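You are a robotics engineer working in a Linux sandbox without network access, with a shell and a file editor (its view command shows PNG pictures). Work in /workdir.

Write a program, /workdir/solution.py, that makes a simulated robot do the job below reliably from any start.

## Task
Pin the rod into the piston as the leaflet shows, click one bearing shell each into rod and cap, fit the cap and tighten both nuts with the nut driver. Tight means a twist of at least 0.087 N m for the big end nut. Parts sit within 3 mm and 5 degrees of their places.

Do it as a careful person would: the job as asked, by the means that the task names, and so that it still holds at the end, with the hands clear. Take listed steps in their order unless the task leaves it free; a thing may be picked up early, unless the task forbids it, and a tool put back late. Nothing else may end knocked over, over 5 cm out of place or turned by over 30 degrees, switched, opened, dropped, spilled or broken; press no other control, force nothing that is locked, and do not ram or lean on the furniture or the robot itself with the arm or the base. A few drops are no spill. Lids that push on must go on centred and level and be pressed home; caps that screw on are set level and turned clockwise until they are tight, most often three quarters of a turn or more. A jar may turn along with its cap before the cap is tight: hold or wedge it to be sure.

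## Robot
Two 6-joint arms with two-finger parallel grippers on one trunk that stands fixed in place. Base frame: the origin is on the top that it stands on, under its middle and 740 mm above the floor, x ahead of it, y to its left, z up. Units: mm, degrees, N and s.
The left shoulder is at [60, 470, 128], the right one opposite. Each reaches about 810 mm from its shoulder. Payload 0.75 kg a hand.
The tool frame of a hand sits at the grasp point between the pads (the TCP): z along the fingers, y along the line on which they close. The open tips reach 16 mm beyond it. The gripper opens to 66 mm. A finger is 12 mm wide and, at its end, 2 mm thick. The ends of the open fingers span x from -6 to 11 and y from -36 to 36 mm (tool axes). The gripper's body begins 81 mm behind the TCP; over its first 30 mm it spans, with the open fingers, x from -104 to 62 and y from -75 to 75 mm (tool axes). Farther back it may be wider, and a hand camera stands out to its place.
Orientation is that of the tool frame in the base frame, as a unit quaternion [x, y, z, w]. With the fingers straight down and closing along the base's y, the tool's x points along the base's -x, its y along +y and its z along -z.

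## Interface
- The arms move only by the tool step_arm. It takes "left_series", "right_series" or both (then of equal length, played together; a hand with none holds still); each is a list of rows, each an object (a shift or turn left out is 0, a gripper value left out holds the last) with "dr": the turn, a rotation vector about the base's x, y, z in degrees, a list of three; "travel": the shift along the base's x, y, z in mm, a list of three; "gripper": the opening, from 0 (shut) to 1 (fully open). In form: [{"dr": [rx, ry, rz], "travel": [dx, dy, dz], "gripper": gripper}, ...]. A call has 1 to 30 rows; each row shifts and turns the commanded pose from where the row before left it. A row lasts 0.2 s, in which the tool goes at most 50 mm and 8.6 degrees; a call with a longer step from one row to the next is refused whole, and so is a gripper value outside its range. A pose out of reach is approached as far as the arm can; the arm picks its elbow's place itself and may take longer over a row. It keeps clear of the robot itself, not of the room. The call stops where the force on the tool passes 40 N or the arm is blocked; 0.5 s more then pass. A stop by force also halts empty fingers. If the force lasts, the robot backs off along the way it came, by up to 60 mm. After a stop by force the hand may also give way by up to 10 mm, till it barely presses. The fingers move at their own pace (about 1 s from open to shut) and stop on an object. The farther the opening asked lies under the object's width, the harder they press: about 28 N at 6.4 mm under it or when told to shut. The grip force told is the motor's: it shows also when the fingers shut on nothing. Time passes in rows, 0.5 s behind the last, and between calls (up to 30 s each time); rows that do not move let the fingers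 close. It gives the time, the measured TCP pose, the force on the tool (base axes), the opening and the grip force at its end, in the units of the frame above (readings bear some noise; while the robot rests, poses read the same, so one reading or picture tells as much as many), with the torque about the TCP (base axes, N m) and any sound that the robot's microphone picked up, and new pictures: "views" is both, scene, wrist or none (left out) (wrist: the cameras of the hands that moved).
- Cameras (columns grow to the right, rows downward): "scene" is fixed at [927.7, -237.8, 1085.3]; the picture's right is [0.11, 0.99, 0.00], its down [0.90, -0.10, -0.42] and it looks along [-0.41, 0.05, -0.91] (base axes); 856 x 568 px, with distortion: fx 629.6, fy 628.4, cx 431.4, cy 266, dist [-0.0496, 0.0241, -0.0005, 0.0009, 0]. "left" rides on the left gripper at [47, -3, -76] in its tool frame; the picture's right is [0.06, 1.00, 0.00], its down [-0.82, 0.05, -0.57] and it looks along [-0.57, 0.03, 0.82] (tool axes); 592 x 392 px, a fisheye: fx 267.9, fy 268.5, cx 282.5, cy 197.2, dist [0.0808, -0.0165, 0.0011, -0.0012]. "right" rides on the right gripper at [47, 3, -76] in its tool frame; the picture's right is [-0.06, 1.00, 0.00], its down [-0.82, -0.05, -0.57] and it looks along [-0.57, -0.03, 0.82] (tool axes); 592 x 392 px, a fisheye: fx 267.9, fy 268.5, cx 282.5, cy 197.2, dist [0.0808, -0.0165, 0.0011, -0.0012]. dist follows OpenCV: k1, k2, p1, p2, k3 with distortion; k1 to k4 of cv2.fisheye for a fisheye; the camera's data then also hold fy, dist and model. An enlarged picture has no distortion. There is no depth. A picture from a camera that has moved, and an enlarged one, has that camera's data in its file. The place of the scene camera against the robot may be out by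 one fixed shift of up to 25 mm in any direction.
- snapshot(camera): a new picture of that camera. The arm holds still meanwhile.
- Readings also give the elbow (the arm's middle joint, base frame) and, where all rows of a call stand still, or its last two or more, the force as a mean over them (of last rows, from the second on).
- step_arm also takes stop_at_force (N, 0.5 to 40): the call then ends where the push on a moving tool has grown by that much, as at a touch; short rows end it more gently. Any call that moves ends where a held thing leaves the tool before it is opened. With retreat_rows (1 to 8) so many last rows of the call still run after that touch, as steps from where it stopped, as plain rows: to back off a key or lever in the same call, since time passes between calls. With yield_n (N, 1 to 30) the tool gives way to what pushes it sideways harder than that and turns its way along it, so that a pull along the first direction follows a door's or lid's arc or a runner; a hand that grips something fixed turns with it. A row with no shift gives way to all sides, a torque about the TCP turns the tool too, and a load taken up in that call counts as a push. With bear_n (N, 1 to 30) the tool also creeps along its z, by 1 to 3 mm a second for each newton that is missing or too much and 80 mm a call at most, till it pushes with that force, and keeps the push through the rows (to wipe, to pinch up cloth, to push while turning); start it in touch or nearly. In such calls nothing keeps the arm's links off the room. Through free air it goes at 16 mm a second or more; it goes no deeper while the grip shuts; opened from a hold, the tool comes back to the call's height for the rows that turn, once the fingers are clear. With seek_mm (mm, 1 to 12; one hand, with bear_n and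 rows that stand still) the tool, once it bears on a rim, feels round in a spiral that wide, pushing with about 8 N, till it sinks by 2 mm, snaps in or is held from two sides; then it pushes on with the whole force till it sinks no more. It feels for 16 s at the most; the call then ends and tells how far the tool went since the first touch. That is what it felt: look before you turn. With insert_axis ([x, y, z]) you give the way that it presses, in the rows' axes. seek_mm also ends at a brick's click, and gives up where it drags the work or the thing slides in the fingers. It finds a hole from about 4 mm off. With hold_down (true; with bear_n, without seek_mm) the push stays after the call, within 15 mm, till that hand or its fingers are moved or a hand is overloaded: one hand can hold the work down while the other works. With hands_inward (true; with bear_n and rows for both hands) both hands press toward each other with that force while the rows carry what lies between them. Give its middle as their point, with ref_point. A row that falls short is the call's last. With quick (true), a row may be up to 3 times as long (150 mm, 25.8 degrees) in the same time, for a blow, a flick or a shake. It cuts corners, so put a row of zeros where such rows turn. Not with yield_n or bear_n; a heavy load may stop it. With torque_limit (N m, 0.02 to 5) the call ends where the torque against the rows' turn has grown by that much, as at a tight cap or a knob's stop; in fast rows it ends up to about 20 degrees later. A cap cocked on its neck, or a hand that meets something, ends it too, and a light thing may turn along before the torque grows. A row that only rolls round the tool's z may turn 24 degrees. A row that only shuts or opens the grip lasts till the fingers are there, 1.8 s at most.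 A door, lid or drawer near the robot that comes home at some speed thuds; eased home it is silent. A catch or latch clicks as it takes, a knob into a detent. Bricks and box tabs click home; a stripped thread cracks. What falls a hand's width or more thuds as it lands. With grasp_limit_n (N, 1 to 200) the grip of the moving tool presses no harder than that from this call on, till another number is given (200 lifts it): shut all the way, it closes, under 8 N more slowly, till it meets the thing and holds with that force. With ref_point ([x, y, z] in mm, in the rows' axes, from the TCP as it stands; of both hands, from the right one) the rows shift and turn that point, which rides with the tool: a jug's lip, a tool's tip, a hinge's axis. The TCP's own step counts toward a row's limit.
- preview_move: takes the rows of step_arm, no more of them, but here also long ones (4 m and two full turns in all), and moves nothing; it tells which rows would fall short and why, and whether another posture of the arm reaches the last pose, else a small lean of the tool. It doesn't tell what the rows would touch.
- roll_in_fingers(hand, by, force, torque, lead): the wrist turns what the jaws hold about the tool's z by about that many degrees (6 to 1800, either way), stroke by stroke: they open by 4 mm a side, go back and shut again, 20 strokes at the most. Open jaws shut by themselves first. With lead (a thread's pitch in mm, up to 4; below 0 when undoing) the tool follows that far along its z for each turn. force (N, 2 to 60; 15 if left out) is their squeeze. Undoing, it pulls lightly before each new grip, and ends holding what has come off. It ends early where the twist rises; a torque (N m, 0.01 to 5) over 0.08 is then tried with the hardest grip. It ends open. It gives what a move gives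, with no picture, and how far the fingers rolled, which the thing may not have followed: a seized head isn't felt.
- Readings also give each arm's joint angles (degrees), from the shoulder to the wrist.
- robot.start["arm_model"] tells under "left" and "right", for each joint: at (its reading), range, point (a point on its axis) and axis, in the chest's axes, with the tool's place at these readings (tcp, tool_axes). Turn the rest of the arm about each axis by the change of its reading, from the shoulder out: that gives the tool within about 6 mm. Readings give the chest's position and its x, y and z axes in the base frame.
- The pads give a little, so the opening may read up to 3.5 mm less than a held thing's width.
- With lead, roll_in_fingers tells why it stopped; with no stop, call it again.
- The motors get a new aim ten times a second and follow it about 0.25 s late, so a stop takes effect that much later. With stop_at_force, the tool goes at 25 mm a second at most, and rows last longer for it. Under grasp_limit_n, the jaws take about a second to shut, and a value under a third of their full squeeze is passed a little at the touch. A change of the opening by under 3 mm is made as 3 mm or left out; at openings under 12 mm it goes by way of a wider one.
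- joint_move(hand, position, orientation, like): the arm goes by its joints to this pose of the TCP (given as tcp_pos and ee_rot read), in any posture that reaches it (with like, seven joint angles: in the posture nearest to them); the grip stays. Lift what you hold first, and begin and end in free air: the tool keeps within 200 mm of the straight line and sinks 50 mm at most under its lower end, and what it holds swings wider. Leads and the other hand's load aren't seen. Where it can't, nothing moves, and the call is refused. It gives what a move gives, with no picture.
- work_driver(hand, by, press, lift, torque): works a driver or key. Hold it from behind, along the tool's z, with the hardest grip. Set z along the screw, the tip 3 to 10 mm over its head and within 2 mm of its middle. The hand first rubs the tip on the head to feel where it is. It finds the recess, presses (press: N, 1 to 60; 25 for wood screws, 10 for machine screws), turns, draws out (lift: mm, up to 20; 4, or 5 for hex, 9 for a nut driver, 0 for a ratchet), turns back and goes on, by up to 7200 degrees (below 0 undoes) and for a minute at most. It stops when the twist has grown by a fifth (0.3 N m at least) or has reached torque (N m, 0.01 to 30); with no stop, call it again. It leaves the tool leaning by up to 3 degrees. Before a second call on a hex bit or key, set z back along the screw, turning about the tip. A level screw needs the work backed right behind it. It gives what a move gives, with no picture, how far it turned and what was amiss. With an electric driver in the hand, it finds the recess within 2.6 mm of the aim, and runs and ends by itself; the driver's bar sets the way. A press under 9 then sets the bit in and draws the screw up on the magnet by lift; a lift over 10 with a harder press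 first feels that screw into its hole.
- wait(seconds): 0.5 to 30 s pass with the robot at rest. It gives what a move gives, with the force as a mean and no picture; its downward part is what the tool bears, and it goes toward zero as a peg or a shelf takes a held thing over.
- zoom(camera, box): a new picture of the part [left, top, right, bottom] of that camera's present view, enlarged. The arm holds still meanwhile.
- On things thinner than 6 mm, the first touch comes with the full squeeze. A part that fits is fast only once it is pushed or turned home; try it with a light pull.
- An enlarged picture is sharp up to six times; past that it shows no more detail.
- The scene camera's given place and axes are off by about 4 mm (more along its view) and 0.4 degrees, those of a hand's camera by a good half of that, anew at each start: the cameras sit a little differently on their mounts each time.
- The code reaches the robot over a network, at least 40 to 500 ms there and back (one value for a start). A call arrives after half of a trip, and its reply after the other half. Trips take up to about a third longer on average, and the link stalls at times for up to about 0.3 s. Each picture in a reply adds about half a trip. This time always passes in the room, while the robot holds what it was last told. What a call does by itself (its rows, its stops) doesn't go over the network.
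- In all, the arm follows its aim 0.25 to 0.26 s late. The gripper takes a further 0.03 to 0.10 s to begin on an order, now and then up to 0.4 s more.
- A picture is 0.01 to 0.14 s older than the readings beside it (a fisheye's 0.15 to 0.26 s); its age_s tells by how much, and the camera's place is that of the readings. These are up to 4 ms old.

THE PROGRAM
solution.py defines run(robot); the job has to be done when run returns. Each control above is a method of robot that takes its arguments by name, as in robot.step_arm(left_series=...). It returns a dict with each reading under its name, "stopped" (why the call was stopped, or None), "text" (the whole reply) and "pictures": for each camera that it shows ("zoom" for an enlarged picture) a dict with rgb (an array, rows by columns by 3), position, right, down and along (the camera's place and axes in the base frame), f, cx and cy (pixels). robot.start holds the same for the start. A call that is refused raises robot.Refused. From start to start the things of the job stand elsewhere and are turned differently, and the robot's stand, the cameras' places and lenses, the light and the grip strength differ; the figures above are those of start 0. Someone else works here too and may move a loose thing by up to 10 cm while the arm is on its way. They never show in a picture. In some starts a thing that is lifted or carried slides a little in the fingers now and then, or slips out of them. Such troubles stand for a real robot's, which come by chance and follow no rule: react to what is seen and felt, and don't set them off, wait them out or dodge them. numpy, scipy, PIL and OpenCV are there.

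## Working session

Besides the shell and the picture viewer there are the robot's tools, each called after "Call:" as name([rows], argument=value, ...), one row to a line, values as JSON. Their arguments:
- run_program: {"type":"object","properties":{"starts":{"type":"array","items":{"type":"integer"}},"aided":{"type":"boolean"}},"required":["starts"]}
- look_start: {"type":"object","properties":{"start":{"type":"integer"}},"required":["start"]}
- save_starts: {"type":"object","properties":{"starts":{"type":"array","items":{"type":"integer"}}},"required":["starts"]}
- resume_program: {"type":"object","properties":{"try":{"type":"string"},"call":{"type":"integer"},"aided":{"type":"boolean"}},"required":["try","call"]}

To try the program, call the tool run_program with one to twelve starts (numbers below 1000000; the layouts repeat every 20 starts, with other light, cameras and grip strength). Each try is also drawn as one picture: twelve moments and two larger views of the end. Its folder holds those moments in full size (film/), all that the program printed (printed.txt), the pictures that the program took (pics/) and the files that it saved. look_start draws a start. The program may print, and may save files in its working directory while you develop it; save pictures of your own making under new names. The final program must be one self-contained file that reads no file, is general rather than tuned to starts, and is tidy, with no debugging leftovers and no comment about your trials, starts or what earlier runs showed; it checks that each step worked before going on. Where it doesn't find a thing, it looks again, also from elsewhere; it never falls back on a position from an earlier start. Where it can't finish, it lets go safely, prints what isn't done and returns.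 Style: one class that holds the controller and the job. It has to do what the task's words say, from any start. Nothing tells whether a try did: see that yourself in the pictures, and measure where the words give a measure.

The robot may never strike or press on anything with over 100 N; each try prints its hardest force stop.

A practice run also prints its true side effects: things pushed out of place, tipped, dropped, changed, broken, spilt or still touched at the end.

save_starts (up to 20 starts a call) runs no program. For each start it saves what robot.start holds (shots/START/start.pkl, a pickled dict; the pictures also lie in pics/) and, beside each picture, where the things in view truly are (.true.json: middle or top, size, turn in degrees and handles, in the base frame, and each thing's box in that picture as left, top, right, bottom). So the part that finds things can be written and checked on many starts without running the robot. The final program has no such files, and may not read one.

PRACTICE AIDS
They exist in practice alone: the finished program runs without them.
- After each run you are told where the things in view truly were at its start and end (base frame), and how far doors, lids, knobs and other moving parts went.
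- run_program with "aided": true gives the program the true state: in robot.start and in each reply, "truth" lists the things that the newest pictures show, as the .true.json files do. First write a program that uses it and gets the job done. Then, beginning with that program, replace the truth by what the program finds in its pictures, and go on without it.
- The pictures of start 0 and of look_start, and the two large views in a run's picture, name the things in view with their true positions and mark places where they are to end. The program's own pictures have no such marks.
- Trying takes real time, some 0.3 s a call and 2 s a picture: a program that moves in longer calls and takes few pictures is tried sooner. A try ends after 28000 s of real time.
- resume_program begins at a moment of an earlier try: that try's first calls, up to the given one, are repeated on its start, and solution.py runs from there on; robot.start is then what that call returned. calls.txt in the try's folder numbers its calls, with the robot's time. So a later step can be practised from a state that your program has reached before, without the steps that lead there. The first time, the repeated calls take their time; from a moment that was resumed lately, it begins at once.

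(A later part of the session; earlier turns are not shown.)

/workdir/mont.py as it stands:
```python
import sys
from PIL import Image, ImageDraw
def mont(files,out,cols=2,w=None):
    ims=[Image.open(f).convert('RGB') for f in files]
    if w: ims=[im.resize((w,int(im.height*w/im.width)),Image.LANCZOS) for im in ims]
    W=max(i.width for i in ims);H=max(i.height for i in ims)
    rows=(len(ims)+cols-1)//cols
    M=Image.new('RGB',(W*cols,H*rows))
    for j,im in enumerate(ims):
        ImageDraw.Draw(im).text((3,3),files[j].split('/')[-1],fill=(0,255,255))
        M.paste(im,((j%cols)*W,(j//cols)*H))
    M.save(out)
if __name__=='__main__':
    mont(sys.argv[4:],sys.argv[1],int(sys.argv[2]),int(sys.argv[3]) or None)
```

```bash
cd /workdir; cat src/c_fit.py src/d_arm.py
```

```text
# ---------------------------------------------------------------- fitting things to pictures
# Things form a tree: each has a pose in the frame of its parent (None is the world) and a shape. A view
# is a picture with the name of what carries its camera and the camera's pose on that.

def lineage(things, name):
    return [] if name is None else [name] + lineage(things, things[name].parent)


def world_pose(things, name):
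    return functools.reduce(np.matmul, [things[n].pose for n in lineage(things, name)[::-1]], np.eye(4))


def spread(shift, turn):
    """A covariance from the doubts in mm and in degrees, each one number or three."""
    return np.diag(np.r_[np.broadcast_to(shift, 3), np.broadcast_to(turn, 3)].astype(float) ** 2)


def carried(T):
    """The matrix that turns a small twist in a frame into the same move, told in the frame T of it."""
    R = T[:3, :3].T
    out = np.kron(np.eye(2), R)
    out[:3, 3:] = R @ np.cross(np.eye(3), T[:3, 3]).T * np.pi / 180
    return out


def edge_rows(views, things, free, used, spacing):
    """For each view, the model edges that it should show and how they move with the free things."""
    names = [name for name in things if things[name].shape is not None]
    places = {name: world_pose(things, name) for name in things}
    out = []
    for view in views:
        camera = places[view.carrier] @ view.mount
        bodies = [(things[n].shape if n in used else blind(things[n].shape), places[n]) for n in names]
        rows = []
        for name, index in zip(names, visible_edges(view.picture, camera, bodies, spacing)):
            if not len(index):
                continue
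            shape, L = things[name].shape, inv(camera) @ places[name]
            pixels, normals = edge_pixels(view.picture, L, shape, index)
            local, points = apply(L, shape.points[index]), apply(places[name], shape.points[index])
            slope = np.stack([((project(view.picture, local + 0.01 * e) - pixels) * normals).sum(1) * 100
                              for e in camera[:3, :3]], 1)
            J = [np.zeros((len(index), 0))]
            for mover in free:
                sign = (mover in lineage(things, name)) - (mover in lineage(things, view.carrier))
                R, arm = places[mover][:3, :3], points - places[mover][:3, 3]
                J += [sign * slope @ R, sign * np.cross(arm, slope) @ R * np.pi / 180]
            rows.append((pixels, normals, np.concatenate(J, 1), np.full(len(index), name, object)))
        if rows:
            out.append((view.picture, *map(np.concatenate, zip(*rows))))
    return out


def edge_evidence(rows, reach):
    """The edges found near the model's: offsets, how good each is, the Jacobian and the owners."""
    found = [edge_candidates(picture, pixels, normals, reach, 3 + reach // 8) for picture, pixels, normals, _, _ in rows]
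    offsets, strength = map(np.concatenate, zip(*found))
    quality = np.minimum(strength / 3.5, 1) ** 2 * (strength / np.maximum(strength.max(1, keepdims=True), 1e-6)) ** 0.3
    return offsets, quality, np.concatenate([r[3] for r in rows]), np.concatenate([r[4] for r in rows])


def settle_on_edges(offsets, quality, J, starts, widths, pull, stiffness):
    """Robust fits from several starts at once, against a prior at pull: moves, scores and precisions."""
    x, every = starts, np.arange(len(J))
    outer = (J[:, :, None] * J[:, None, :]).reshape(len(J), -1)
    offsets, quality = offsets.astype(np.float32), quality.astype(np.float32)
    for share in (0.5, 0.3, 0.2, 0.12, 0.07, 0.03, 0, 0):
        scale = np.maximum(share * widths, 1.1).astype(np.float32)
        miss = (offsets - (x @ J.T).astype(np.float32)[:, :, None]) / scale[:, None]
        weight = quality / (1 + miss * miss) ** 2
        chosen = weight.argmax(2)
        weight = weight.max(2)
        trust = weight / (3 * scale ** 2)
        precision = (trust @ outer).reshape(len(x), J.shape[1], -1) + stiffness
        x = np.linalg.solve(precision, ((trust * offsets[every, chosen]) @ J + stiffness @ pull)[..., None])[..., 0]
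    return x, weight.sum(1) / 2 - ((x - pull) @ stiffness * (x - pull)).sum(1) / 2, precision


def fit(views, things, free, prior, used, seed=0, tries=40):
    """Fits the free things to the pictures' edges; prior is the covariance of their twists, each in its own frame.

    Only the edges of the used things count, and a seed above 0 begins at a random place. Returns the poses, their
    twists and covariance, a score and, for each used thing, the share and the number of edge points that met an edge.
    """
    stiffness, doubt, dice = np.linalg.inv(prior), prior, np.random.default_rng(seed)
    expected = {name: things[name].pose for name in free}
    things = {name: Record(**vars(thing)) for name, thing in things.items()}
    result = Record(covariance=prior, score=0.0, match={})
    if seed:
        doubt = prior / 2
        for name, twist in zip(free, dice.multivariate_normal(np.zeros(len(prior)), prior).reshape(-1, 2, 3)):
            things[name].pose = things[name].pose @ pose(*twist)
    for _ in range(5):
        rows = edge_rows(views, things, free, used, 4.0)
        if not rows:
            break
        J = np.concatenate([r[3] for r in rows])
        widths = np.sqrt((J @ doubt * J).sum(1))
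        reach = int(np.clip(2.5 * np.percentile(widths, 80), 4, 48))
        offsets, quality, J, owners = edge_evidence(rows, reach)
        pull = np.concatenate([twist_of(inv(things[name].pose) @ expected[name]) for name in free])
        starts = dice.multivariate_normal(np.zeros(len(pull)), doubt, tries if reach > 5 else 1, check_valid="ignore")
        starts[0] = 0
        moves, scores, precisions = settle_on_edges(offsets, quality, J, starts, widths, pull, stiffness)
        best = scores.argmax()
        for k, name in enumerate(free):
            things[name].pose = things[name].pose @ pose(*moves[best, 6 * k:6 * k + 6].reshape(2, 3))
        met = ((np.abs(offsets - (J @ moves[best])[:, None]) < 1.3) & (quality > 0.25)).any(1)
        result = Record(covariance=np.linalg.inv(precisions[best]), score=float(scores[best]),
                        match={name: (float(met[owners == name].mean()), int(met[owners == name].sum()))
                               for name in set(owners)})
        if reach <= 6 and np.percentile(np.abs(J @ moves[best]), 90) < 1.5:
            break
        doubt = 0.05 * doubt + 0.05 * np.outer(moves[best], moves[best]) + result.covariance
    result.poses = {name: things[name].pose for name in free}
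    result.twists = np.concatenate([twist_of(inv(expected[name]) @ things[name].pose) for name in free])
    return result


def edge_maps(picture, tolerance):
    """For eight directions, how clearly an edge with that normal passes near each pixel."""
    tones = edge_image(picture)
    gx, gy = (cv2.Sobel(tones, cv2.CV_32F, *order) / 8 for order in ((1, 0), (0, 1)))
    xx, xy, yy = (cv2.GaussianBlur(p.mean(2), (0, 0), 1) for p in (gx * gx, gx * gy, gy * gy))
    maps = []
    for angle in np.arange(8) * np.pi / 8:
        c, s = np.float32([np.cos(angle), np.sin(angle)])
        power = np.maximum(c * c * xx + 2 * c * s * xy + s * s * yy, 0)
        edge = np.minimum(np.sqrt(power) / 6, 1) * (power / (xx + yy + 0.5)) ** 5
        edge = cv2.GaussianBlur(cv2.dilate(edge, np.ones((2 * tolerance + 1,) * 2)), (0, 0), 0.6 * tolerance + 0.3)
        edge = edge - 0.7 * cv2.blur(edge, (12 * tolerance + 13,) * 2)
        edge[[0, -1]], edge[:, [0, -1]] = 0, 0
        maps.append(edge)
    return np.array(maps)


def search_plane(picture, camera, shape, base, xs, ys, yaws, tolerance, count, points=200):
    """The best few places for a shape that stands at pose(x, y, yaw) @ base, in a picture without distortion."""
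    maps = edge_maps(picture, tolerance)
    height, width = maps.shape[1:]
    K = np.array([[picture["f"], 0, picture["cx"]], [0, picture.get("fy", picture["f"]), picture["cy"]], [0, 0, 1]])
    grid = np.stack(np.meshgrid(xs, ys, [0]), -1).reshape(-1, 3).astype(float)
    middle = grid.mean(0)
    offsets = ((grid - middle) @ camera[:3, :3] @ K.T).astype(np.float32)
    everywhere = dict(picture, rgb=np.zeros((9999, 9999, 0)), cx=5000, cy=5000)
    scores = []
    for yaw in yaws:
        T = pose(middle, (0, 0, yaw)) @ base
        index = visible_edges(everywhere, camera, [(shape, T)], 2.0 * tolerance)[0]
        index = index[::len(index) // points + 1]
        normals = edge_pixels(picture, inv(camera) @ T, shape, index)[1]
        bins = np.round(np.arctan2(normals[:, 1], normals[:, 0]) * 8 / np.pi).astype(int) % 8
        u, v, w = (apply(inv(camera) @ T, shape.points[index]) @ K.T).astype(np.float32).T[:, :, None] + offsets.T[:, None]
        w = np.maximum(w, 1)
        column, row = (u / w + 0.5).clip(0, width - 1).astype(int), (v / w + 0.5).clip(0, height - 1).astype(int)
        scores.append(maps[bins[:, None], row, column].sum(0) / max(len(index), 1))
    scores = np.array(scores).reshape(len(yaws), len(ys), len(xs))
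    peaks = np.argwhere(scores == maximum_filter(scores, 5))
    peaks = peaks[np.argsort(-scores[tuple(peaks.T)])[:count]]
    return [(pose((xs[i], ys[j], 0), (0, 0, yaws[k])) @ base, float(scores[k, j, i])) for k, j, i in peaks]


def straightened(picture):
    """The scene picture without its lens distortion."""
    K = np.array([[picture["f"], 0, picture["cx"]], [0, picture.get("fy", picture["f"]), picture["cy"]], [0, 0, 1]])
    flat = {key: value for key, value in picture.items() if key not in ("dist", "model", "tones")}
    return dict(flat, rgb=cv2.undistort(np.ascontiguousarray(picture["rgb"]), K, np.array(picture.get("dist", np.zeros(5)))))


# ---------------------------------------------------------------- the arms
# A posture is six joint angles in degrees, told as for the right arm. Functions of postures take any number of them.

SIDES = ("left", "right")
OTHER = {"left": "right", "right": "left"}
SHOULDERS = {"left": np.array([60.0, 470, 128]), "right": np.array([60.0, -470, 128])}
ELBOW, FOREARM, HAND_LENGTH = np.array([60.0, 0, 300]), 300.0, 199.7
JOINT_RANGE = np.array([(-150, 150), (-95, 64), (33, 165), (-168, 168), (12, 112), (-168, 168)], float)
LEVERS = np.array([9, 9, 7, 3, 4, 2.0])
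ARM_BOXES = [np.array([(-20, 20, -20, 20, 60, 280), (-25, 90, -35, 35, 270, 335)], float),
             np.array([(-25, 25, -25, 25, 0, 170), (-32, 32, -32, 32, 170, 320)], float)]
ROOM_BOXES = np.array([(-70, 70, -70, 70, 0, 900), (-300, 480, -1100, -640, 0, 320)], float)
FOOT_BOXES = np.array([(-100, 100, -100, 100, -128, -90), (-55, 55, -55, 55, -90, 45)], float)


def spin(axis, angles):
    """Poses that are turned about axis 0, 1 or 2, one for each angle."""
    c, s = np.cos(np.radians(angles)), np.sin(np.radians(angles))
    i, j = (axis + 1) % 3, (axis + 2) % 3
    out = np.zeros(np.shape(c) + (4, 4)) + np.eye(4)
    out[..., i, i], out[..., i, j], out[..., j, i], out[..., j, j] = c, -s, s, c
    return out


def links(side, posture):
    """The poses of upper arm, forearm and tool in the base frame."""
    q = np.asarray(posture, float).T
    upper = pose(SHOULDERS[side]) @ spin(2, q[0]) @ spin(1, q[1])
    fore = upper @ pose(ELBOW) @ spin(1, q[2])
    return upper, fore, fore @ pose(FOREARM * Z) @ spin(2, q[3]) @ spin(1, q[4]) @ spin(2, q[5]) @ pose(HAND_LENGTH * Z)


def tool_pose(side, posture):
    return links(side, posture)[2]


def jacobian(side, posture):
    """The tool's twist, in its own axes, for a degree of each joint."""
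    back = inv(tool_pose(side, posture))
    return np.array([twist_of(back @ T) * 100 for T in tool_pose(side, posture + 0.01 * np.eye(6))]).T


def posture_for(side, T):
    """The posture that gives the tool this pose in the base frame, with a straight elbow where it is too far."""
    x, y, z = (T[..., :3, 3] - HAND_LENGTH * T[..., :3, 2] - SHOULDERS[side]).T
    upper, offset = norm(ELBOW), np.degrees(np.arctan2(ELBOW[0], ELBOW[2]))
    bend = np.arccos(np.clip((x * x + y * y + z * z - upper ** 2 - FOREARM ** 2) / (2 * upper * FOREARM), -1, 1))
    lean = np.arctan2(np.hypot(x, y), z) - np.arctan2(FOREARM * np.sin(bend), upper + FOREARM * np.cos(bend))
    heading, lean, bend = np.degrees([np.arctan2(y, x), lean, bend])
    W = spin(1, -lean - bend) @ spin(2, -heading) @ T
    wrist = np.degrees([np.arctan2(W[..., 1, 2], W[..., 0, 2]), np.arccos(W[..., 2, 2].clip(-1, 1)),
                        np.arctan2(W[..., 2, 1], -W[..., 2, 0])])
    return np.array([heading, lean - offset, bend + offset, *wrist]).T


def joint_room(posture):
    """How many degrees the nearest joint is from the end of its range."""
    return np.minimum(posture - JOINT_RANGE[:, 0], JOINT_RANGE[:, 1] - posture).min(-1)


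def shoulder_load(posture):
    """About how many N m the arm's weight puts on the shoulder."""
    return 6.95 * np.sin(np.radians(posture[..., 1:2] + 9)) + 4.3 * np.sin(np.radians(posture[..., 1:3].sum(-1)))[..., None] + 0.5


def sag(posture):
    """How far the joints hang beyond their command."""
    return [0, 0, 0.2, 0, 0, 0] + shoulder_load(posture) * [0, 0.16, 0, 0, 0, 0]


def slack(posture):
    """How far the command has to lead each joint before friction lets it move."""
    return [0.15, 0.12, 0.42, 0.13, 0.2, 0.12] + np.abs(shoulder_load(posture)) * [0, 0.085, 0, 0, 0, 0]


def point_motion(points):
    """The matrix from a small twist of a frame to the shifts of points in it."""
    return np.concatenate([carried(pose(point))[:3] for point in points])


def cheapest_correction(effect, error, doubt):
    """The joint moves that best remove an error, given that each joint that is moved lands with some doubt."""
    choices = np.array(list(itertools.product((0, 1), repeat=6)), float)
    gram = effect.T @ effect
    normal = gram * choices[:, None] * choices[:, :, None] + 0.02 * np.eye(6)
    moves = np.linalg.solve(normal, (choices * (gram @ error))[..., None])[..., 0]
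    left = error - moves
    return moves[((left @ gram * left).sum(1) + doubt(moves) ** 2 * choices @ np.diag(gram))[1:].argmin() + 1]


def read_pose(reply, side):
    return pose(reply[side + "_tcp_pos"], Rotation.from_quat(reply[side + "_ee_rot"]).as_rotvec(degrees=True))


def read_posture(reply, side):
    """The joint readings, made finer by the reading of the tool's pose."""
    q = np.delete(np.array(reply[side + "_joint angles"], float), 2) * ([-1, 1, 1, -1, 1, -1] if side == "left" else 1)
    weights = 1 / np.array([0.1, 0.1, 0.1, 0.04, 0.04, 0.04])
    miss = twist_of(inv(tool_pose(side, q)) @ read_pose(reply, side))
    return q + np.linalg.lstsq(np.r_[jacobian(side, q) * weights[:, None], np.eye(6) / 0.04],
                               np.r_[miss * weights, np.zeros(6)], rcond=None)[0]


# ---------------------------------------------------------------- keeping clear

def box_points(boxes, step):
    """Points all over the faces of boxes."""
    out = []
    for box in boxes:
        grid = np.stack(np.meshgrid(*[np.linspace(a, b, int((b - a) / step) + 2) for a, b in box.reshape(3, 2)]), -1)
        grid = grid.reshape(-1, 3)
        out.append(grid[np.isclose(np.repeat(grid, 2, 1), box).any(1)])
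    return np.concatenate(out)


def bundled(points, pads, size=16):
    """A body of points, each with a padding, sorted into small bundles that can be passed over when far."""
    groups = [np.arange(len(points))]
    while max(map(len, groups)) > size:
        group = groups.pop(int(np.argmax([len(g) for g in groups])))
        groups += np.array_split(group[np.argsort(points[group, np.ptp(points[group], axis=0).argmax()])], 2)
    index = np.array([np.resize(g, size) for g in groups])
    points, pads = points[index].astype(np.float32), np.broadcast_to(pads, len(points))[index].astype(np.float32)
    centres = points.mean(1)
    return Record(points=points, pads=pads, centres=centres,
                  radii=(np.linalg.norm(points - centres[:, None], axis=2) + pads).max(1))


@functools.cache
def hand_body(gap):
    """The hand, padded the more the farther from the fingertips."""
    heights = np.r_[16.1, 13:-10:-3, -12:-77:-6]
    sections = np.array(FINGER_SECTIONS)[::-1]
    sections = np.array([heights] + [np.interp(heights, sections[:, 0], sections[:, k]) for k in range(1, 5)]).T
    points = [box_points([np.array([x0, x1, gap / 2 + y0, gap / 2 + y1, z, z])], 4 if z > -12 else 9)
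              for z, x0, x1, y0, y1 in sections]
    points = np.unique(np.concatenate(points), axis=0)
    points = np.r_[points, points * [1, -1, 1], box_points(PALM_BOXES, 16)]
    return bundled(points, 0.045 * (PAD[2] - points[:, 2]))


ARM_BODIES = [bundled(box_points(boxes, 22), 8.0) for boxes in ARM_BOXES]


def obstacles(placed):
    """(pose, boxes) pairs as the ways into each box's own frame and its half sizes."""
    boxes = [(T, box.reshape(3, 2)) for T, some in placed for box in np.asarray(some, float).reshape(-1, 6)]
    return Record(back=np.array([inv(T @ pose(box.mean(1))) for T, box in boxes], np.float32)[:, :3],
                  half=np.array([np.ptp(box, axis=1) / 2 for _, box in boxes], np.float32))


def box_distance(points, half):
    beyond = np.abs(points) - half
    outside = np.maximum(beyond, 0)
    inside = np.minimum(np.maximum(np.maximum(beyond[..., 0], beyond[..., 1]), beyond[..., 2]), 0)
    return np.sqrt(np.einsum("...i,...i", outside, outside)) + inside


def clearance(poses, body, boxes, far):
    """How near a body comes to the boxes at each of its poses, up to the distance far."""
    local = boxes.back @ poses.reshape(-1, 1, 4, 4).astype(np.float32)
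    out = np.full(len(local), float(far))
    middle = body.centres.mean(0)
    size = (np.linalg.norm(body.centres - middle, axis=1) + body.radii).max()
    n, b = np.nonzero(box_distance(local[..., :3] @ middle + local[..., 3], boxes.half) < size + far)
    R, shift, half = local[n, b, :, :3].transpose(0, 2, 1), local[n, b, None, :, 3], boxes.half[b, None]
    k, c = np.nonzero(box_distance(body.centres @ R + shift, half) < body.radii + far)
    np.minimum.at(out, n[k], (box_distance(body.points[c] @ R[k] + shift[k], half[k]) - body.pads[c]).min(1))
    return out


OWN_FOREARM = obstacles([(np.eye(4), (-25, 25, -25, 25, 0, 215))])


def arm_clearance(side, postures, base, boxes, far):
    """How near the links of an arm on this base come to the boxes, or its hand to them."""
    upper, fore, tool = links(side, np.atleast_2d(postures))
    return np.min([clearance(base @ upper, ARM_BODIES[0], boxes, far), clearance(base @ fore, ARM_BODIES[1], boxes, far),
                   clearance(np.linalg.solve(fore, tool), hand_body(66), OWN_FOREARM, max(far - 20, 0)) + 20], 0)


def between(a, b, step):
    """Postures from a to b, without a, about step mm apart."""
    return np.linspace(a, b, int(norm((b - a) * LEVERS) / step) + 2)[1:]


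def plan_path(start, goal, room, margin):
    """Postures between which the arm can go straight and keep the margin (less near ends that have less), or None."""
    ends = np.array([start, goal])
    have = room(ends) - 0.5
    dice = np.random.default_rng(0)

    def free_part(a, b):
        way = between(a, b, 14)
        away = np.linalg.norm((way[:, None] - ends) * LEVERS, axis=2)
        good = room(way) >= np.minimum(margin, (have + 0.1 * np.maximum(away - 30, 0)).min(1))
        return way if good.all() else way[:good.argmin()]

    def free(a, b):
        way = free_part(a, b)
        return len(way) and np.allclose(way[-1], b)

    def grow(tree, aim):
        near = min(tree, key=lambda path: norm((path[-1] - aim) * LEVERS))
        way = free_part(near[-1], aim)
        arrived = len(way) and np.allclose(way[-1], aim)
        if len(way) > 2 or arrived:
            tree.append(near + [way[-1 if arrived else -2]])
        return arrived

    trees = [[start]], [[goal]]
    path = [start, goal] if free(start, goal) else None
    for count in range(400 * (path is None)):
        tree, other = trees[count % 2], trees[1 - count % 2]
        aim = start + (goal - start) * dice.random() + dice.normal(size=6) * (40 + count) / np.sqrt(LEVERS * 3)
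        aim = (aim - [0, 15, 0, 0, 0, 0]).clip(*JOINT_RANGE.T)
        grow(tree, aim)
        if len(tree) > 1 and grow(other, tree[-1][-1]):
            path = trees[0][-1] + trees[1][-1][-2::-1]
            break
    for _ in range(30 * (path is not None and len(path) > 2)):
        i, j = np.sort(dice.choice(len(path) - 1, 2, replace=False))
        a, b = (path[k] + (path[k + 1] - path[k]) * share
                for k, share in zip((i, j), dice.uniform(-0.3, 1.3, 2).clip(0, 1)))
        if free(a, b):
            path = path[:i + 1] + [a, b] + path[j + 1:]
    return path
```

```bash
cd /workdir; cat src/e_job.py; cat dev/rec.py; cat dev/tools.py; cat dev/study.py
```

```text
# ---------------------------------------------------------------- the job

SLACK = np.array([0.17, 0.62, 0.42, 0.2, 0.38, 0.33])
HAND_VIEW = (100, 50, 480, 300)


class Unfinished(Exception):
    """A step could not be done."""


class PistonJob:
    """Drives the two arms and builds the piston and rod."""

    def __init__(self, robot):
        self.robot = robot
        self.models = {"board": board_model(), "leaflet": leaflet_model(), "piston": piston_model(), "rod": rod_model(),
                       "pin": pin_model(), "cap": cap_model(), "shell 1": shell_model(), "shell 2": shell_model(),
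                       "driver": driver_model(), "nut 1": nut_model(), "nut 2": nut_model()}
        self.things = {name: Record(pose=pose(place), parent=None, shape=self.models[name].shape)
                       for name, place in {"board": (0, 0, 0), **HOMES}.items()}
        self.arms = {}
        for side in SIDES:
            command = read_pose(robot.start, side)
            self.arms[side] = Record(command=command, base=np.eye(4))
            self.things[side] = Record(pose=np.eye(4), parent=None, shape=None)
            self.things[side + " camera"] = Record(pose=CAMERA_MOUNTS[side], parent=side, shape=None)
        self.take_in(robot.start)

    # ------------------------------------------------------------ talking to the robot

    def take_in(self, reply):
        for side, arm in self.arms.items():
            arm.posture, arm.gap = read_posture(reply, side), reply[side + "_finger_gap"]
            arm.force = np.array(reply[side + "_ft_force"])
            self.things[side].pose = self.true_pose(side, arm.posture)
            self.things[side].shape = hand_shape(round(arm.gap))
        return reply

    def true_pose(self, side, posture):
        return self.arms[side].base @ tool_pose(side, posture)

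    def posture(self, side, T):
        return posture_for(side, inv(self.arms[side].base) @ T)

    def play(self, side, commands, gap=None, **options):
        """Sends the commanded postures as rows; returns the last reply, early if a call was stopped."""
        arm, rows = self.arms[side], []
        for T in tool_pose(side, np.array(commands)):
            travel, turn = T[:3, 3] - arm.command[:3, 3], turn_of(T @ inv(arm.command))
            count = int(max(norm(travel) / 45, norm(turn) / 8)) + 1
            travel, turn = np.round(travel / count, 1), np.round(turn / count, 2)
            rows += [{"travel": travel.tolist(), "dr": turn.tolist()} for _ in range(count)]
            arm.command = pose(arm.command[:3, 3] + count * travel, turn_of(pose(turn=count * turn) @ arm.command))
        if gap is not None:
            rows[0]["gripper"] = float(np.clip(gap / 66, 0, 1))
        for part in np.array_split(rows, -(-len(rows) // 30)):
            reply = self.take_in(self.robot.step_arm(**{side + "_series": list(part)}, **options))
            if reply["stopped"]:
                arm.command = tool_pose(side, arm.posture)
                break
        return reply

    def follow(self, side, corners, step, rest=2, **options):
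        """Goes through these postures, leading each joint by its slack, and leaves the joints amid their slack."""
        arm = self.arms[side]
        bias = posture_for(side, arm.command) - arm.posture
        corners = np.array([arm.posture, *corners])
        lengths = np.r_[0, np.cumsum(np.linalg.norm(np.diff(corners, axis=0) * LEVERS, axis=1))]
        share = np.linspace(0, 1, int(lengths[-1] / step * 1.25) + 2)
        share = share - 0.1 * np.sin(2 * np.pi * share)
        way = np.array([np.interp(share * lengths[-1], lengths, joint) for joint in corners.T]).T
        moves = np.diff(way, axis=0)
        commands = way[1:] + bias + SLACK * np.sign(np.round(moves, 4))
        return self.play(side, [*commands, *[commands[-1]] * rest, way[-1] + bias], **options)

    # ------------------------------------------------------------ keeping clear

    def surroundings(self, side, without=()):
        """The boxes that this arm has to keep out of."""
        other = OTHER[side]
        base = self.arms[side].base
        placed = [(world_pose(self.things, name), self.models[name].boxes) for name in self.things
                  if name in self.models and name not in without and side not in lineage(self.things, name)]
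        placed += [(base, ROOM_BOXES), (base @ pose(SHOULDERS[other]), FOOT_BOXES)]
        if other not in without:
            placed += [(self.arms[other].base @ T, boxes)
                       for T, boxes in zip(links(other, self.arms[other].posture), ARM_BOXES)]
            placed.append((self.things[other].pose, hand_boxes(self.arms[other].gap)))
        return obstacles(placed)

    def travel(self, side, goal, margin=22, gap=None, **options):
        """Goes to a posture through free air."""
        arm = self.arms[side]
        bodies = [hand_body(round(arm.gap))] + [hand_body(round(gap))] * (gap is not None) if gap else [hand_body(round(arm.gap))]
        boxes = self.surroundings(side)
        path = plan_path(arm.posture, goal, lambda q: arm_clearance(side, q, arm.base, bodies, boxes, margin + 1), margin)
        if path is None:
            raise Unfinished("no free way for the %s arm" % side)
        return self.follow(side, path[1:], 40, gap=gap, **options)

    # ------------------------------------------------------------ looking

    def survey(self, picture):
        """Finds the board and the leaflet in a picture of the scene camera."""
        picture = straightened(picture)
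        camera, view = camera_pose(picture), Record(picture=picture, carrier="scene", mount=np.eye(4))
        things = {name: thing for name, thing in self.things.items() if name in self.models}
        found = []
        for board, _ in search_plane(picture, camera, things["board"].shape, np.eye(4), np.arange(280, 700, 10),
                                     np.arange(-240, 241, 10), np.arange(-75, 76, 3), 3, 4):
            things["scene"] = Record(pose=inv(board) @ camera, parent=None, shape=None)
            C = carried(things["scene"].pose)
            result = fit([view], things, {"scene": C @ spread(12, (0.4, 0.4, 2)) @ C.T + spread(1, 0.3)}, set(things))
            found.append((result.score, things["scene"]))
        things["scene"] = self.things["scene"] = max(found, key=lambda item: item[0])[1]
        board = camera @ inv(things["scene"].pose)
        for side, arm in self.arms.items():
            arm.base = inv(pose(board[:3, 3] * [1, 1, 0], turn_of(board) * Z))
            self.things[side].pose = self.true_pose(side, arm.posture)
        found, C = [], carried(LEAFLET_LEAN)
        for T, _ in search_plane(picture, things["scene"].pose, self.models["leaflet"].shape, LEAFLET_LEAN,
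                                 np.arange(-460, -200, 8), np.arange(-260, 261, 8), np.arange(-30, 31, 2), 2, 6):
            things["leaflet"] = Record(pose=T, parent=None, shape=self.models["leaflet"].shape)
            result = fit([view], things, {"leaflet": C @ spread((6, 6, 0.5), (0.1, 0.1, 1.5)) @ C.T}, {"leaflet"})
            found.append((result.score, things["leaflet"]))
        self.things["leaflet"] = max(found, key=lambda item: item[0])[1]
import pickle, time
class Rec:
    """dev only: records calls and replies"""
    def __init__(s, robot):
        s.r=robot; s.start=robot.start; s.Refused=robot.Refused; s.f=open('calls.pkl','wb'); s.n=0
        s.put('start',{},robot.start,0)
    def put(s,name,kw,r,dt):
        q=dict(r); q['pictures']={c:{k:v for k,v in p.items() if k!='rgb'} for c,p in r.get('pictures',{}).items()}
        pickle.dump((s.n,name,kw,q,dt),s.f); s.f.flush(); s.n+=1
    def __getattr__(s,name):
        def f(**kw):
            t=time.time()
            r=getattr(s.r,name)(**kw); s.put(name,kw,r,time.time()-t); return r
        return f
def load(d):
    out=[]
    with open(d+'/calls.pkl','rb') as f:
        while True:
            try: out.append(pickle.load(f))
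            except EOFError: return out
import json, glob, pickle, numpy as np, cv2
from PIL import Image
from core import *
def loadpic(path):
    p=json.load(open(path.replace('.png','.json')))
    p={k:(np.array(v) if isinstance(v,list) else v) for k,v in p.items()}
    p['rgb']=np.array(Image.open(path).convert('RGB')); p['name']=path
    return p
def overlay(pic,cam,bodies,scale=1,spacing=3,colors=None):
    im=pic['rgb'].copy()
    if scale!=1: im=cv2.resize(im,None,fx=scale,fy=scale,interpolation=cv2.INTER_CUBIC)
    vis=visible_edges(pic,cam,bodies,spacing)
    cols=[(0,255,0),(0,255,255),(255,0,255),(60,60,255),(255,255,0),(255,0,0)]
    for k,((s,T),ix) in enumerate(zip(bodies,vis)):
        if not len(ix): continue
        px=project(pic,apply(inv(cam)@T,s.points[ix]))
        for u in (px+0.5)*scale-0.5:
            cv2.circle(im,(int(round(u[0]*16)),int(round(u[1]*16))),12,cols[k%6] if colors is None else colors[k],-1,cv2.LINE_AA,4)
    return im
def tile(ims,out,cols=2,w=None):
    if w: ims=[cv2.resize(i,(w,int(i.shape[0]*w/i.shape[1])),interpolation=cv2.INTER_AREA) for i in ims]
    W=max(i.shape[1] for i in ims);H=max(i.shape[0] for i in ims);rows=(len(ims)+cols-1)//cols
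    M=np.zeros((H*rows,W*cols,3),np.uint8)
    for j,i in enumerate(ims): M[(j//cols)*H:(j//cols)*H+i.shape[0],(j%cols)*W:(j%cols)*W+i.shape[1]]=i
    Image.fromarray(M).save(out)
BOARD={s:pose((555,30,0)) for s in range(20)}
BOARD.update({5:pose((505,-20,0)),15:pose((505,-20,0)),9:pose((555,-20,0)),10:pose((555,-70,0)),11:pose((505,-70,0)),16:pose((371.2,-10.9,0),(0,0,45))})
from rec import load
def toolpose(r,h):
    T=np.eye(4); T[:3,:3]=Rotation.from_quat(r[h+'_ee_rot']).as_matrix(); T[:3,3]=r[h+'_tcp_pos']; return T
def runpics(d):
    """[(picture, call name, kwargs, last reply with readings)] in order"""
    files=sorted(glob.glob(d+'/pics/*.png')); out=[]; last=None; used={}
    for n,name,kw,r,dt in load(d):
        if 'left_tcp_pos' in r: last=r
        for c in r['pictures']:
            fs=[f for f in files if f.endswith('_'+c+'.png')]; i=used.get(c,0); used[c]=i+1
            p=loadpic(fs[i]); p['cam']=kw.get('camera',c); p['call']=n; out.append((p,name,kw,last))
    return out
from tools import *
import time,itertools
np.set_printoptions(precision=1,suppress=True,linewidth=200)
M=dict(board=board_model(),piston=piston_model(),rod=rod_model(),cap=cap_model(),pin=pin_model(),driver=driver_model(),leaflet=leaflet_model()); M['shell 1']=M['shell 2']=shell_model(); M['nut']=nut_model()
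def truth(s): return json.load(open(f'/workdir/shots/{s}/pics/000_scene.true.json'))['things']
def leaflet(s):
    tr=[x for x in truth(s) if x['name']=='piston leaflet']
    return inv(BOARD[s])@pose((*tr[0]['centre'][:2],0),(0,0,tr[0]['yaw']-90))@LEAFLET_LEAN if tr else pose((-312,0,0))@LEAFLET_LEAN
def obs(s,places,skip=()):
    base=inv(BOARD[s])
    return obstacles([(np.eye(4),M['board'].boxes),(leaflet(s),M['leaflet'].boxes),(base,ROOM_BOXES)]+[(T,M[n].boxes) for n,T in places.items() if n not in skip])
def home(): return {n:pose(p) for n,p in HOMES.items()}
def grip(p,tilt,az,roll=0,depth=5): return pose(p)@spin(2,az)@spin(1,180-tilt)@spin(2,roll)@pose(-PAD+depth*Z)
def rate(s,side,Ts,gap,O,far=8):
    base=inv(BOARD[s]); Q=posture_for(side,BOARD[s]@np.array(Ts)); jr=joint_room(Q); c=np.full(len(Q),-99.)
    ok=jr>-1
    if ok.any(): c[ok]=arm_clearance(side,Q[ok],base,[hand_body(gap)],O,far)
    return jr,c,Q
LAY=[0,1,2,3,4,5,9,10,11,15,16]
if __name__=='__main__':
    for s in range(20): print(s,twist_of(leaflet(s)@inv(LEAFLET_LEAN))[[0,1,5]],[np.round(apply(inv(BOARD[s]),x['centre'])).tolist() for x in truth(s) if 'nut' in x['name'] and 'driver' not in x['name']])
    for s in LAY:
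      for side in SIDES:
        C=list(itertools.product((-50,-60,-70,-80),range(30,101,5),(0,180),(0,180),(3,8)))
        G=np.array([grip((0,0,z),t,az,r,d) for z,t,az,r,d in C])
        O=obs(s,home(),['rod']); res=[]
        for T,gap in ((pose(HOMES['rod']),32),(pose(HOMES['rod'])@pose(45*Z),22),(pose((0,0,166)),30),(pose((0,0,166+42)),22)):
            jr,c,Q=rate(s,side,T@G,gap,O); res.append((jr,c))
        jr=np.min([r[0] for r in res],0); c=np.min([r[1] for r in res],0); b=np.argsort(-np.minimum(jr,c))[:3]
        if c[b[0]]>-50: print(s,side,[(C[i],round(jr[i],1),round(c[i],1)) for i in b])
def why(s,side,T,gap,O):
    base=inv(BOARD[s]); q=posture_for(side,BOARD[s]@T); L=links(side,q); out=[]
    for nm,F,b in zip(('upper','fore','hand'),L,ARM_BODIES+[hand_body(gap)]):
        P=b.points.reshape(-1,3); W=apply(base@F,P)
        d=box_distance(np.einsum('bij,pj->bpi',O.back[:,:,:3],W)+O.back[:,None,:,3],O.half[:,None])-b.pads.reshape(-1)
        i,j=np.unravel_index(d.argmin(),d.shape); out.append(f'{nm} {d[i,j]:.1f} pt{P[j]} w{W[j]} box{O.half[i]*2}')
    return f'q{q} '+min(out,key=lambda o:float(o.split()[1]))
```

View /workdir/start0/pics/000_scene.png

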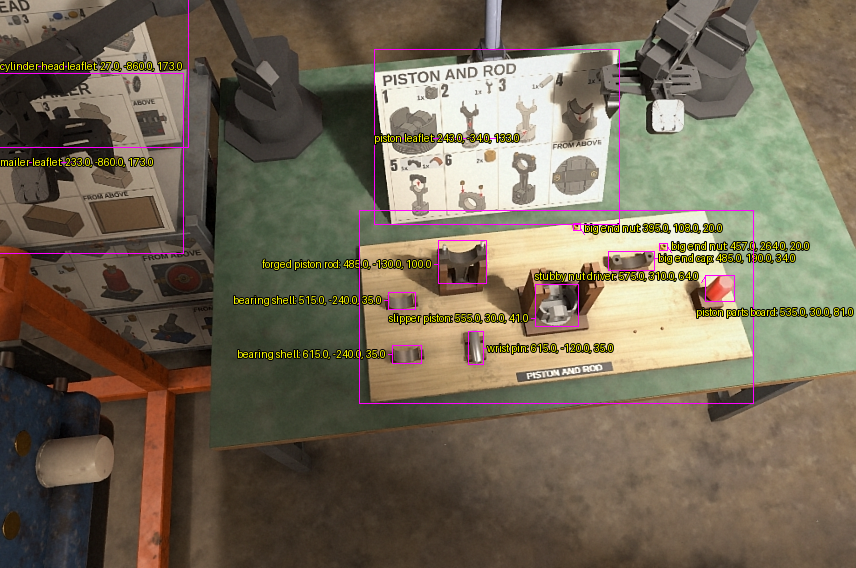

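```bash
cd /workdir; cat dev/t_err2.py dev/t_fing.py dev/x_collect.py; cat shots/5/pics/000_scene.true.json | head -c 3000; ls runs; ls pics | head -80
```

```text
from t_err import *
from scipy.optimize import least_squares
np.set_printoptions(precision=2,suppress=True,linewidth=220)
def torques(side,q):
    up,fo,to=links(side,q); sh=SHOULDERS[side]; el=fo[:3,3]; wr=apply(to,(0,0,-200)); hand=apply(to,(-10,0,-110))
    masses=[(apply(up,(0,0,200)),.8,1),(apply(fo,(0,0,170)),.8,2),(hand,1.0,5)]
    A=[Z,up[:3,1],up[:3,1],fo[:3,2],(fo@spin(2,q[3]))[:3,1],to[:3,2]]; P=[sh,sh,el,wr,wr,wr]
    return np.array([sum(m*9.81e-3*np.cross(c-P[j],-Z)@A[j] for c,m,k in masses if k>=j) for j in range(6)])
def predict(x,s,side,q):
    return inv(BOARD[s%20])@pose(*x[:6].reshape(2,3))@tool_pose(side,q+x[6:12]+x[18:24]*torques(side,q)+x[24:30]*np.sin(np.radians(q))+x[30:36]*(np.cos(np.radians(q))-.5))@pose(*x[12:18].reshape(2,3))
def solve(D,s,side,sig):
    Ws=[np.linalg.cholesky(np.linalg.inv(d['cov']+spread(.15,.05))).T for d in D]
    f=lambda x:np.r_[np.concatenate([W@twist_of(inv(d['T'])@predict(x,s,side,d['q'])) for d,W in zip(D,Ws)]),x/sig]
    return least_squares(f,np.zeros(len(sig)),loss='soft_l1',f_scale=3,x_scale=sig).x
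e=1e-4
SIG={'joints+cam':np.r_[[e]*6,[4]*6,2,2,2,.2,.2,.2,[e]*18],'+base':np.r_[3,3,3,.5,.5,.5,[4]*6,2,2,2,.2,.2,.2,[e]*18],
 '+sag':np.r_[3,3,3,.5,.5,.5,[4]*6,2,2,2,.2,.2,.2,[.5]*6,[e]*12],'+sin':np.r_[3,3,3,.5,.5,.5,[4]*6,2,2,2,.2,.2,.2,[.5]*6,[1]*12]}
if __name__=='__main__':
  for s in (0,5,13):
    A=pickle.load(open(f'err_{s}.pkl','rb')); pics={p['call']:(p,name) for p,name,kw,r in runpics(f'/workdir/runs/010_start{s}')[3:]}
    for side in SIDES:
        D=[d for d in A if d['side']==side and d['name']!='zoom']; x=solve([d for d in D if d['m']>.74],s,side,SIG['+sag'])
        for d in D:
            t=things0(); t[side]=Record(pose=predict(x,s,side,d['q']),parent=None,shape=hand_shape(66))
            res=fit([Record(picture=pics[d['call']][0],carrier=side,mount=CAMERA_MOUNTS[side])],t,{side:spread(2,.6)},set(t)-{side})
            d.update(T=t[side].pose,cov=res.covariance,m=sum(a*b for a,b in res.match.values())/sum(b for a,b in res.match.values()))
        print(s,side,'matches',np.percentile([d['m'] for d in D],[0,10,50]))
        for k,sig in SIG.items():
            x=solve(D,s,side,sig); E=np.array([twist_of(inv(d['T'])@predict(x,s,side,d['q'])) for d in D])
            print('  ',k,'rms',np.sqrt((E**2).mean(0)),'base',x[:6].round(1),'dq',x[6:12],'cam',x[12:18].round(1),'sag',x[18:24] if k in('+sag',) else '')
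    pickle.dump(A,open(f'err_{s}.pkl','wb'))
from t_err2 import *
ims=[]
for s in (0,1,3,4,6,7,12,13,17,19):
    P=runpics(f'/workdir/runs/009_start{s}')[3:]
    for side in SIDES:
        o=[]
        for p,name,kw,r in [x for x in P if x[0]['cam']==side][:2]:
            g=r[side+'_finger_gap']; t={'h':Record(pose=np.eye(4),parent=None,shape=finger_lines(g)),'c':Record(pose=CAMERA_MOUNTS[side],parent='h',shape=None)}
            res=fit([Record(picture=p,carrier='c',mount=np.eye(4))],t,['c'],spread(2.2,.2),{'h'},tries=100)
            tw=twist_of(res.poses['c']@inv(CAMERA_MOUNTS[side])); o.append(f"{res.poses['c'][:3,3]-CAMERA_MOUNTS[side][:3,3]} {res.match['h'][0]:.2f} sd {np.sqrt(np.diag(res.covariance))[:3]}")
            if s in (0,13): ims.append(overlay(p,res.poses['c'],[(t['h'].shape,np.eye(4))],1,5))
        print(s,side,*o)
tile(ims,'/workdir/pics/m.png',4,480)
from core import *
from rec import Rec
import pickle
def tp(p,tilt,az,roll=0): return pose(p)@spin(2,az)@spin(1,180-tilt)@spin(2,roll)
def run(robot):
    robot=Rec(robot); J=PistonJob(robot); J.survey(robot.start['pictures']['scene']); log=[]
    dice=np.random.default_rng(int(abs(robot.start['left_tcp_pos'][0])*10))
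    park={'left':np.array([-25,-20,90,0,100,0.]),'right':np.array([25,-20,90,0,100,0.])}
    for side in SIDES: J.travel(side,park[side],35)
    for side in SIDES:
        arm=J.arms[side]; boxes=J.surroundings(side); goals=[]
        spots=[(0,0,160),(0,0,60),(0,0,160),(-70,160,40),(20,280,70),(0,0,60)] if side=='left' else [(0,0,160),(0,0,60),(-70,-160,130),(60,-150,35),(0,-270,40),(-70,-160,80)]
        for spot in spots:
            n=0
            for k in range(3000):
                to=np.array(spot)-apply(arm.base,SHOULDERS[side]); az=np.degrees(np.arctan2(to[1],to[0]))+dice.uniform(-60,60)
                T=tp(spot,dice.uniform(10,85),az,dice.choice([0,0,0,180])+dice.normal()*25)@pose((-30,0,-dice.uniform(80,150)))
                q=J.posture(side,T)
                if joint_room(q)>2 and arm_clearance(side,q,arm.base,[hand_body(66)],boxes,40)[0]>32:
                    goals.append(q); n+=1
                    if n==3: break
        while goals:
            q=goals.pop(int(np.argmin([norm((g-arm.posture)*LEVERS) for g in goals])))
            r=J.travel(side,q,35,views='wrist'); log.append((side,'go',q,arm.posture.copy(),posture_for(side,arm.command),r['stopped']))
            if len(goals) in (4,12):
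                robot.zoom(camera=side,box=list(HAND_VIEW))
                for k in range(5):
                    g=q+dice.normal(size=6)*0.4
                    r=J.follow(side,[g],10,views='wrist'); log.append((side,'nudge',g,arm.posture.copy(),posture_for(side,arm.command),r['stopped']))
        J.travel(side,park[side],35)
    pickle.dump((log,{n:t.pose for n,t in J.things.items()},J.arms['left'].base),open('log.pkl','wb'))
{"time_s": 0.0, "things": [{"name": "forged piston rod", "centre": [435.0, -180.0, 100.0], "size": [78.0, 20.0, 166.0], "yaw": 90.0, "tilt": 0, "foot_top_z": [16.0, 183.0], "box": [440, 221, 488, 265]}, {"name": "wrist pin", "centre": [565.0, -170.0, 35.0], "size": [18.0, 18.0, 56.0], "yaw": 90.0, "tilt": 90, "foot_top_z": [26.0, 44.0], "box": [474, 310, 491, 344]}, {"name": "big end cap", "centre": [435.0, 140.0, 34.0], "size": [78.0, 20.0, 29.0], "yaw": 90.0, "tilt": 0, "foot_top_z": [19.0, 48.0], "box": [607, 218, 652, 240]}, {"name": "bearing shell", "centre": [565.0, -290.0, 35.0], "size": [47.0, 21.0, 23.0], "yaw": 90.0, "tilt": 0, "foot_top_z": [23.0, 47.0], "box": [401, 330, 430, 348]}, {"name": "bearing shell", "centre": [465.0, -290.0, 35.0], "size": [47.0, 21.0, 23.0], "yaw": 90.0, "tilt": 0, "foot_top_z": [23.0, 47.0], "box": [390, 276, 418, 295]}, {"name": "big end nut", "centre": [554.0, -208.0, 20.0], "size": [10.0, 12.0, 9.0], "yaw": 14.0, "tilt": 0, "foot_top_z": [15.0, 24.0], "box": [457, 324, 463, 331]}, {"name": "big end nut", "centre": [548.0, 139.0, 20.0], "size": [10.0, 12.0, 9.0], "yaw": -94.0, "tilt": 0, "foot_top_z": [15.0, 24.0], "box": [640, 284, 648, 292]}, {"name": "piston leaflet", "centre": [206.0, 44.0, 133.0], "size": [420.0, 193.0, 265.0], "yaw": 93.0, "tilt": 0, "foot_top_z": [0.0, 265.0], "box": [431, 12, 661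, 207]}, {"name": "mailer leaflet", "centre": [184.0, -910.0, 173.0], "size": [420.0, 193.0, 265.0], "yaw": 90.0, "tilt": 0, "foot_top_z": [40.0, 305.0], "box": [-28, 82, 169, 269]}, {"name": "stubby nut driver", "centre": [525.0, 260.0, 64.0], "size": [28.0, 32.0, 98.0], "yaw": 90.0, "tilt": 0, "foot_top_z": [15.0, 113.0], "box": [703, 237, 731, 263]}, {"name": "slipper piston", "centre": [505.0, -20.0, 41.0], "size": [72.0, 71.0, 52.0], "yaw": 90.0, "tilt": 0, "foot_top_z": [15.0, 67.0], "box": [540, 258, 580, 300]}, {"name": "piston parts board", "centre": [485.0, -20.0, 81.0], "size": [680.0, 300.0, 161.0], "yaw": 90.0, "tilt": 0, "foot_top_z": [0.0, 161.0], "box": [356, 172, 752, 390]}, {"name": "cylinder head leaflet", "centre": [-22.0, -910.0, 173.0], "size": [420.0, 193.0, 265.0], "yaw": 90.0, "tilt": 0, "foot_top_z": [40.0, 305.0], "box": [-27, -20, 165, 146]}]}002_start2
003_start11
003_start13
003_start14
003_start17
003_start18
003_start6
003_start8
004_start0
005_start14
005_start8
006_start0
006_start1
007_start0
008_start0
009_start0
009_start1
009_start12
009_start13
009_start17
009_start19
009_start3
009_start4
009_start6
009_start7
010_start0
010_start13
010_start5
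011_start2
011_start4
all0.png
all1.png
m.png
m2.png
```

```bash
cd /workdir; ls runs/00[2-8]*/pics | head -70; python - <<'E'
from PIL import Image
im=Image.open('/workdir/start0/pics/000_scene.png').crop((370,45,625,230)).resize((1275,925),Image.BICUBIC); im.save('/workdir/pics/m.png')
E
```

```text
runs/002_start2/pics:
000_left.json
000_left.png
000_right.json
000_right.png
000_scene.json
000_scene.png
001_zoom.json
001_zoom.png
002_zoom.json
002_zoom.png
003_zoom.json
003_zoom.png
004_zoom.json
004_zoom.png
005_zoom.json
005_zoom.png
006_zoom.json
006_zoom.png
007_zoom.json
007_zoom.png
008_zoom.json
008_zoom.png
009_zoom.json
009_zoom.png
010_zoom.json
010_zoom.png

runs/003_start11/pics:
000_left.json
000_left.png
000_right.json
000_right.png
000_scene.json
000_scene.png
001_zoom.json
001_zoom.png
002_zoom.json
002_zoom.png
003_zoom.json
003_zoom.png
004_zoom.json
004_zoom.png
005_zoom.json
005_zoom.png
006_zoom.json
006_zoom.png
007_zoom.json
007_zoom.png
008_zoom.json
008_zoom.png
009_zoom.json
009_zoom.png
010_zoom.json
010_zoom.png
011_zoom.json
011_zoom.png

runs/003_start13/pics:
000_left.json
000_left.png
000_right.json
000_right.png
000_scene.json
000_scene.png
001_zoom.json
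001_zoom.png
002_zoom.json
002_zoom.png
003_zoom.json
```

```bash
cd /workdir; python mont.py pics/m.png 4 400 runs/002_start2/pics/0{01,02,03,04,05,06,07,08,09,10}_zoom.png
```

```text
(no output)
```

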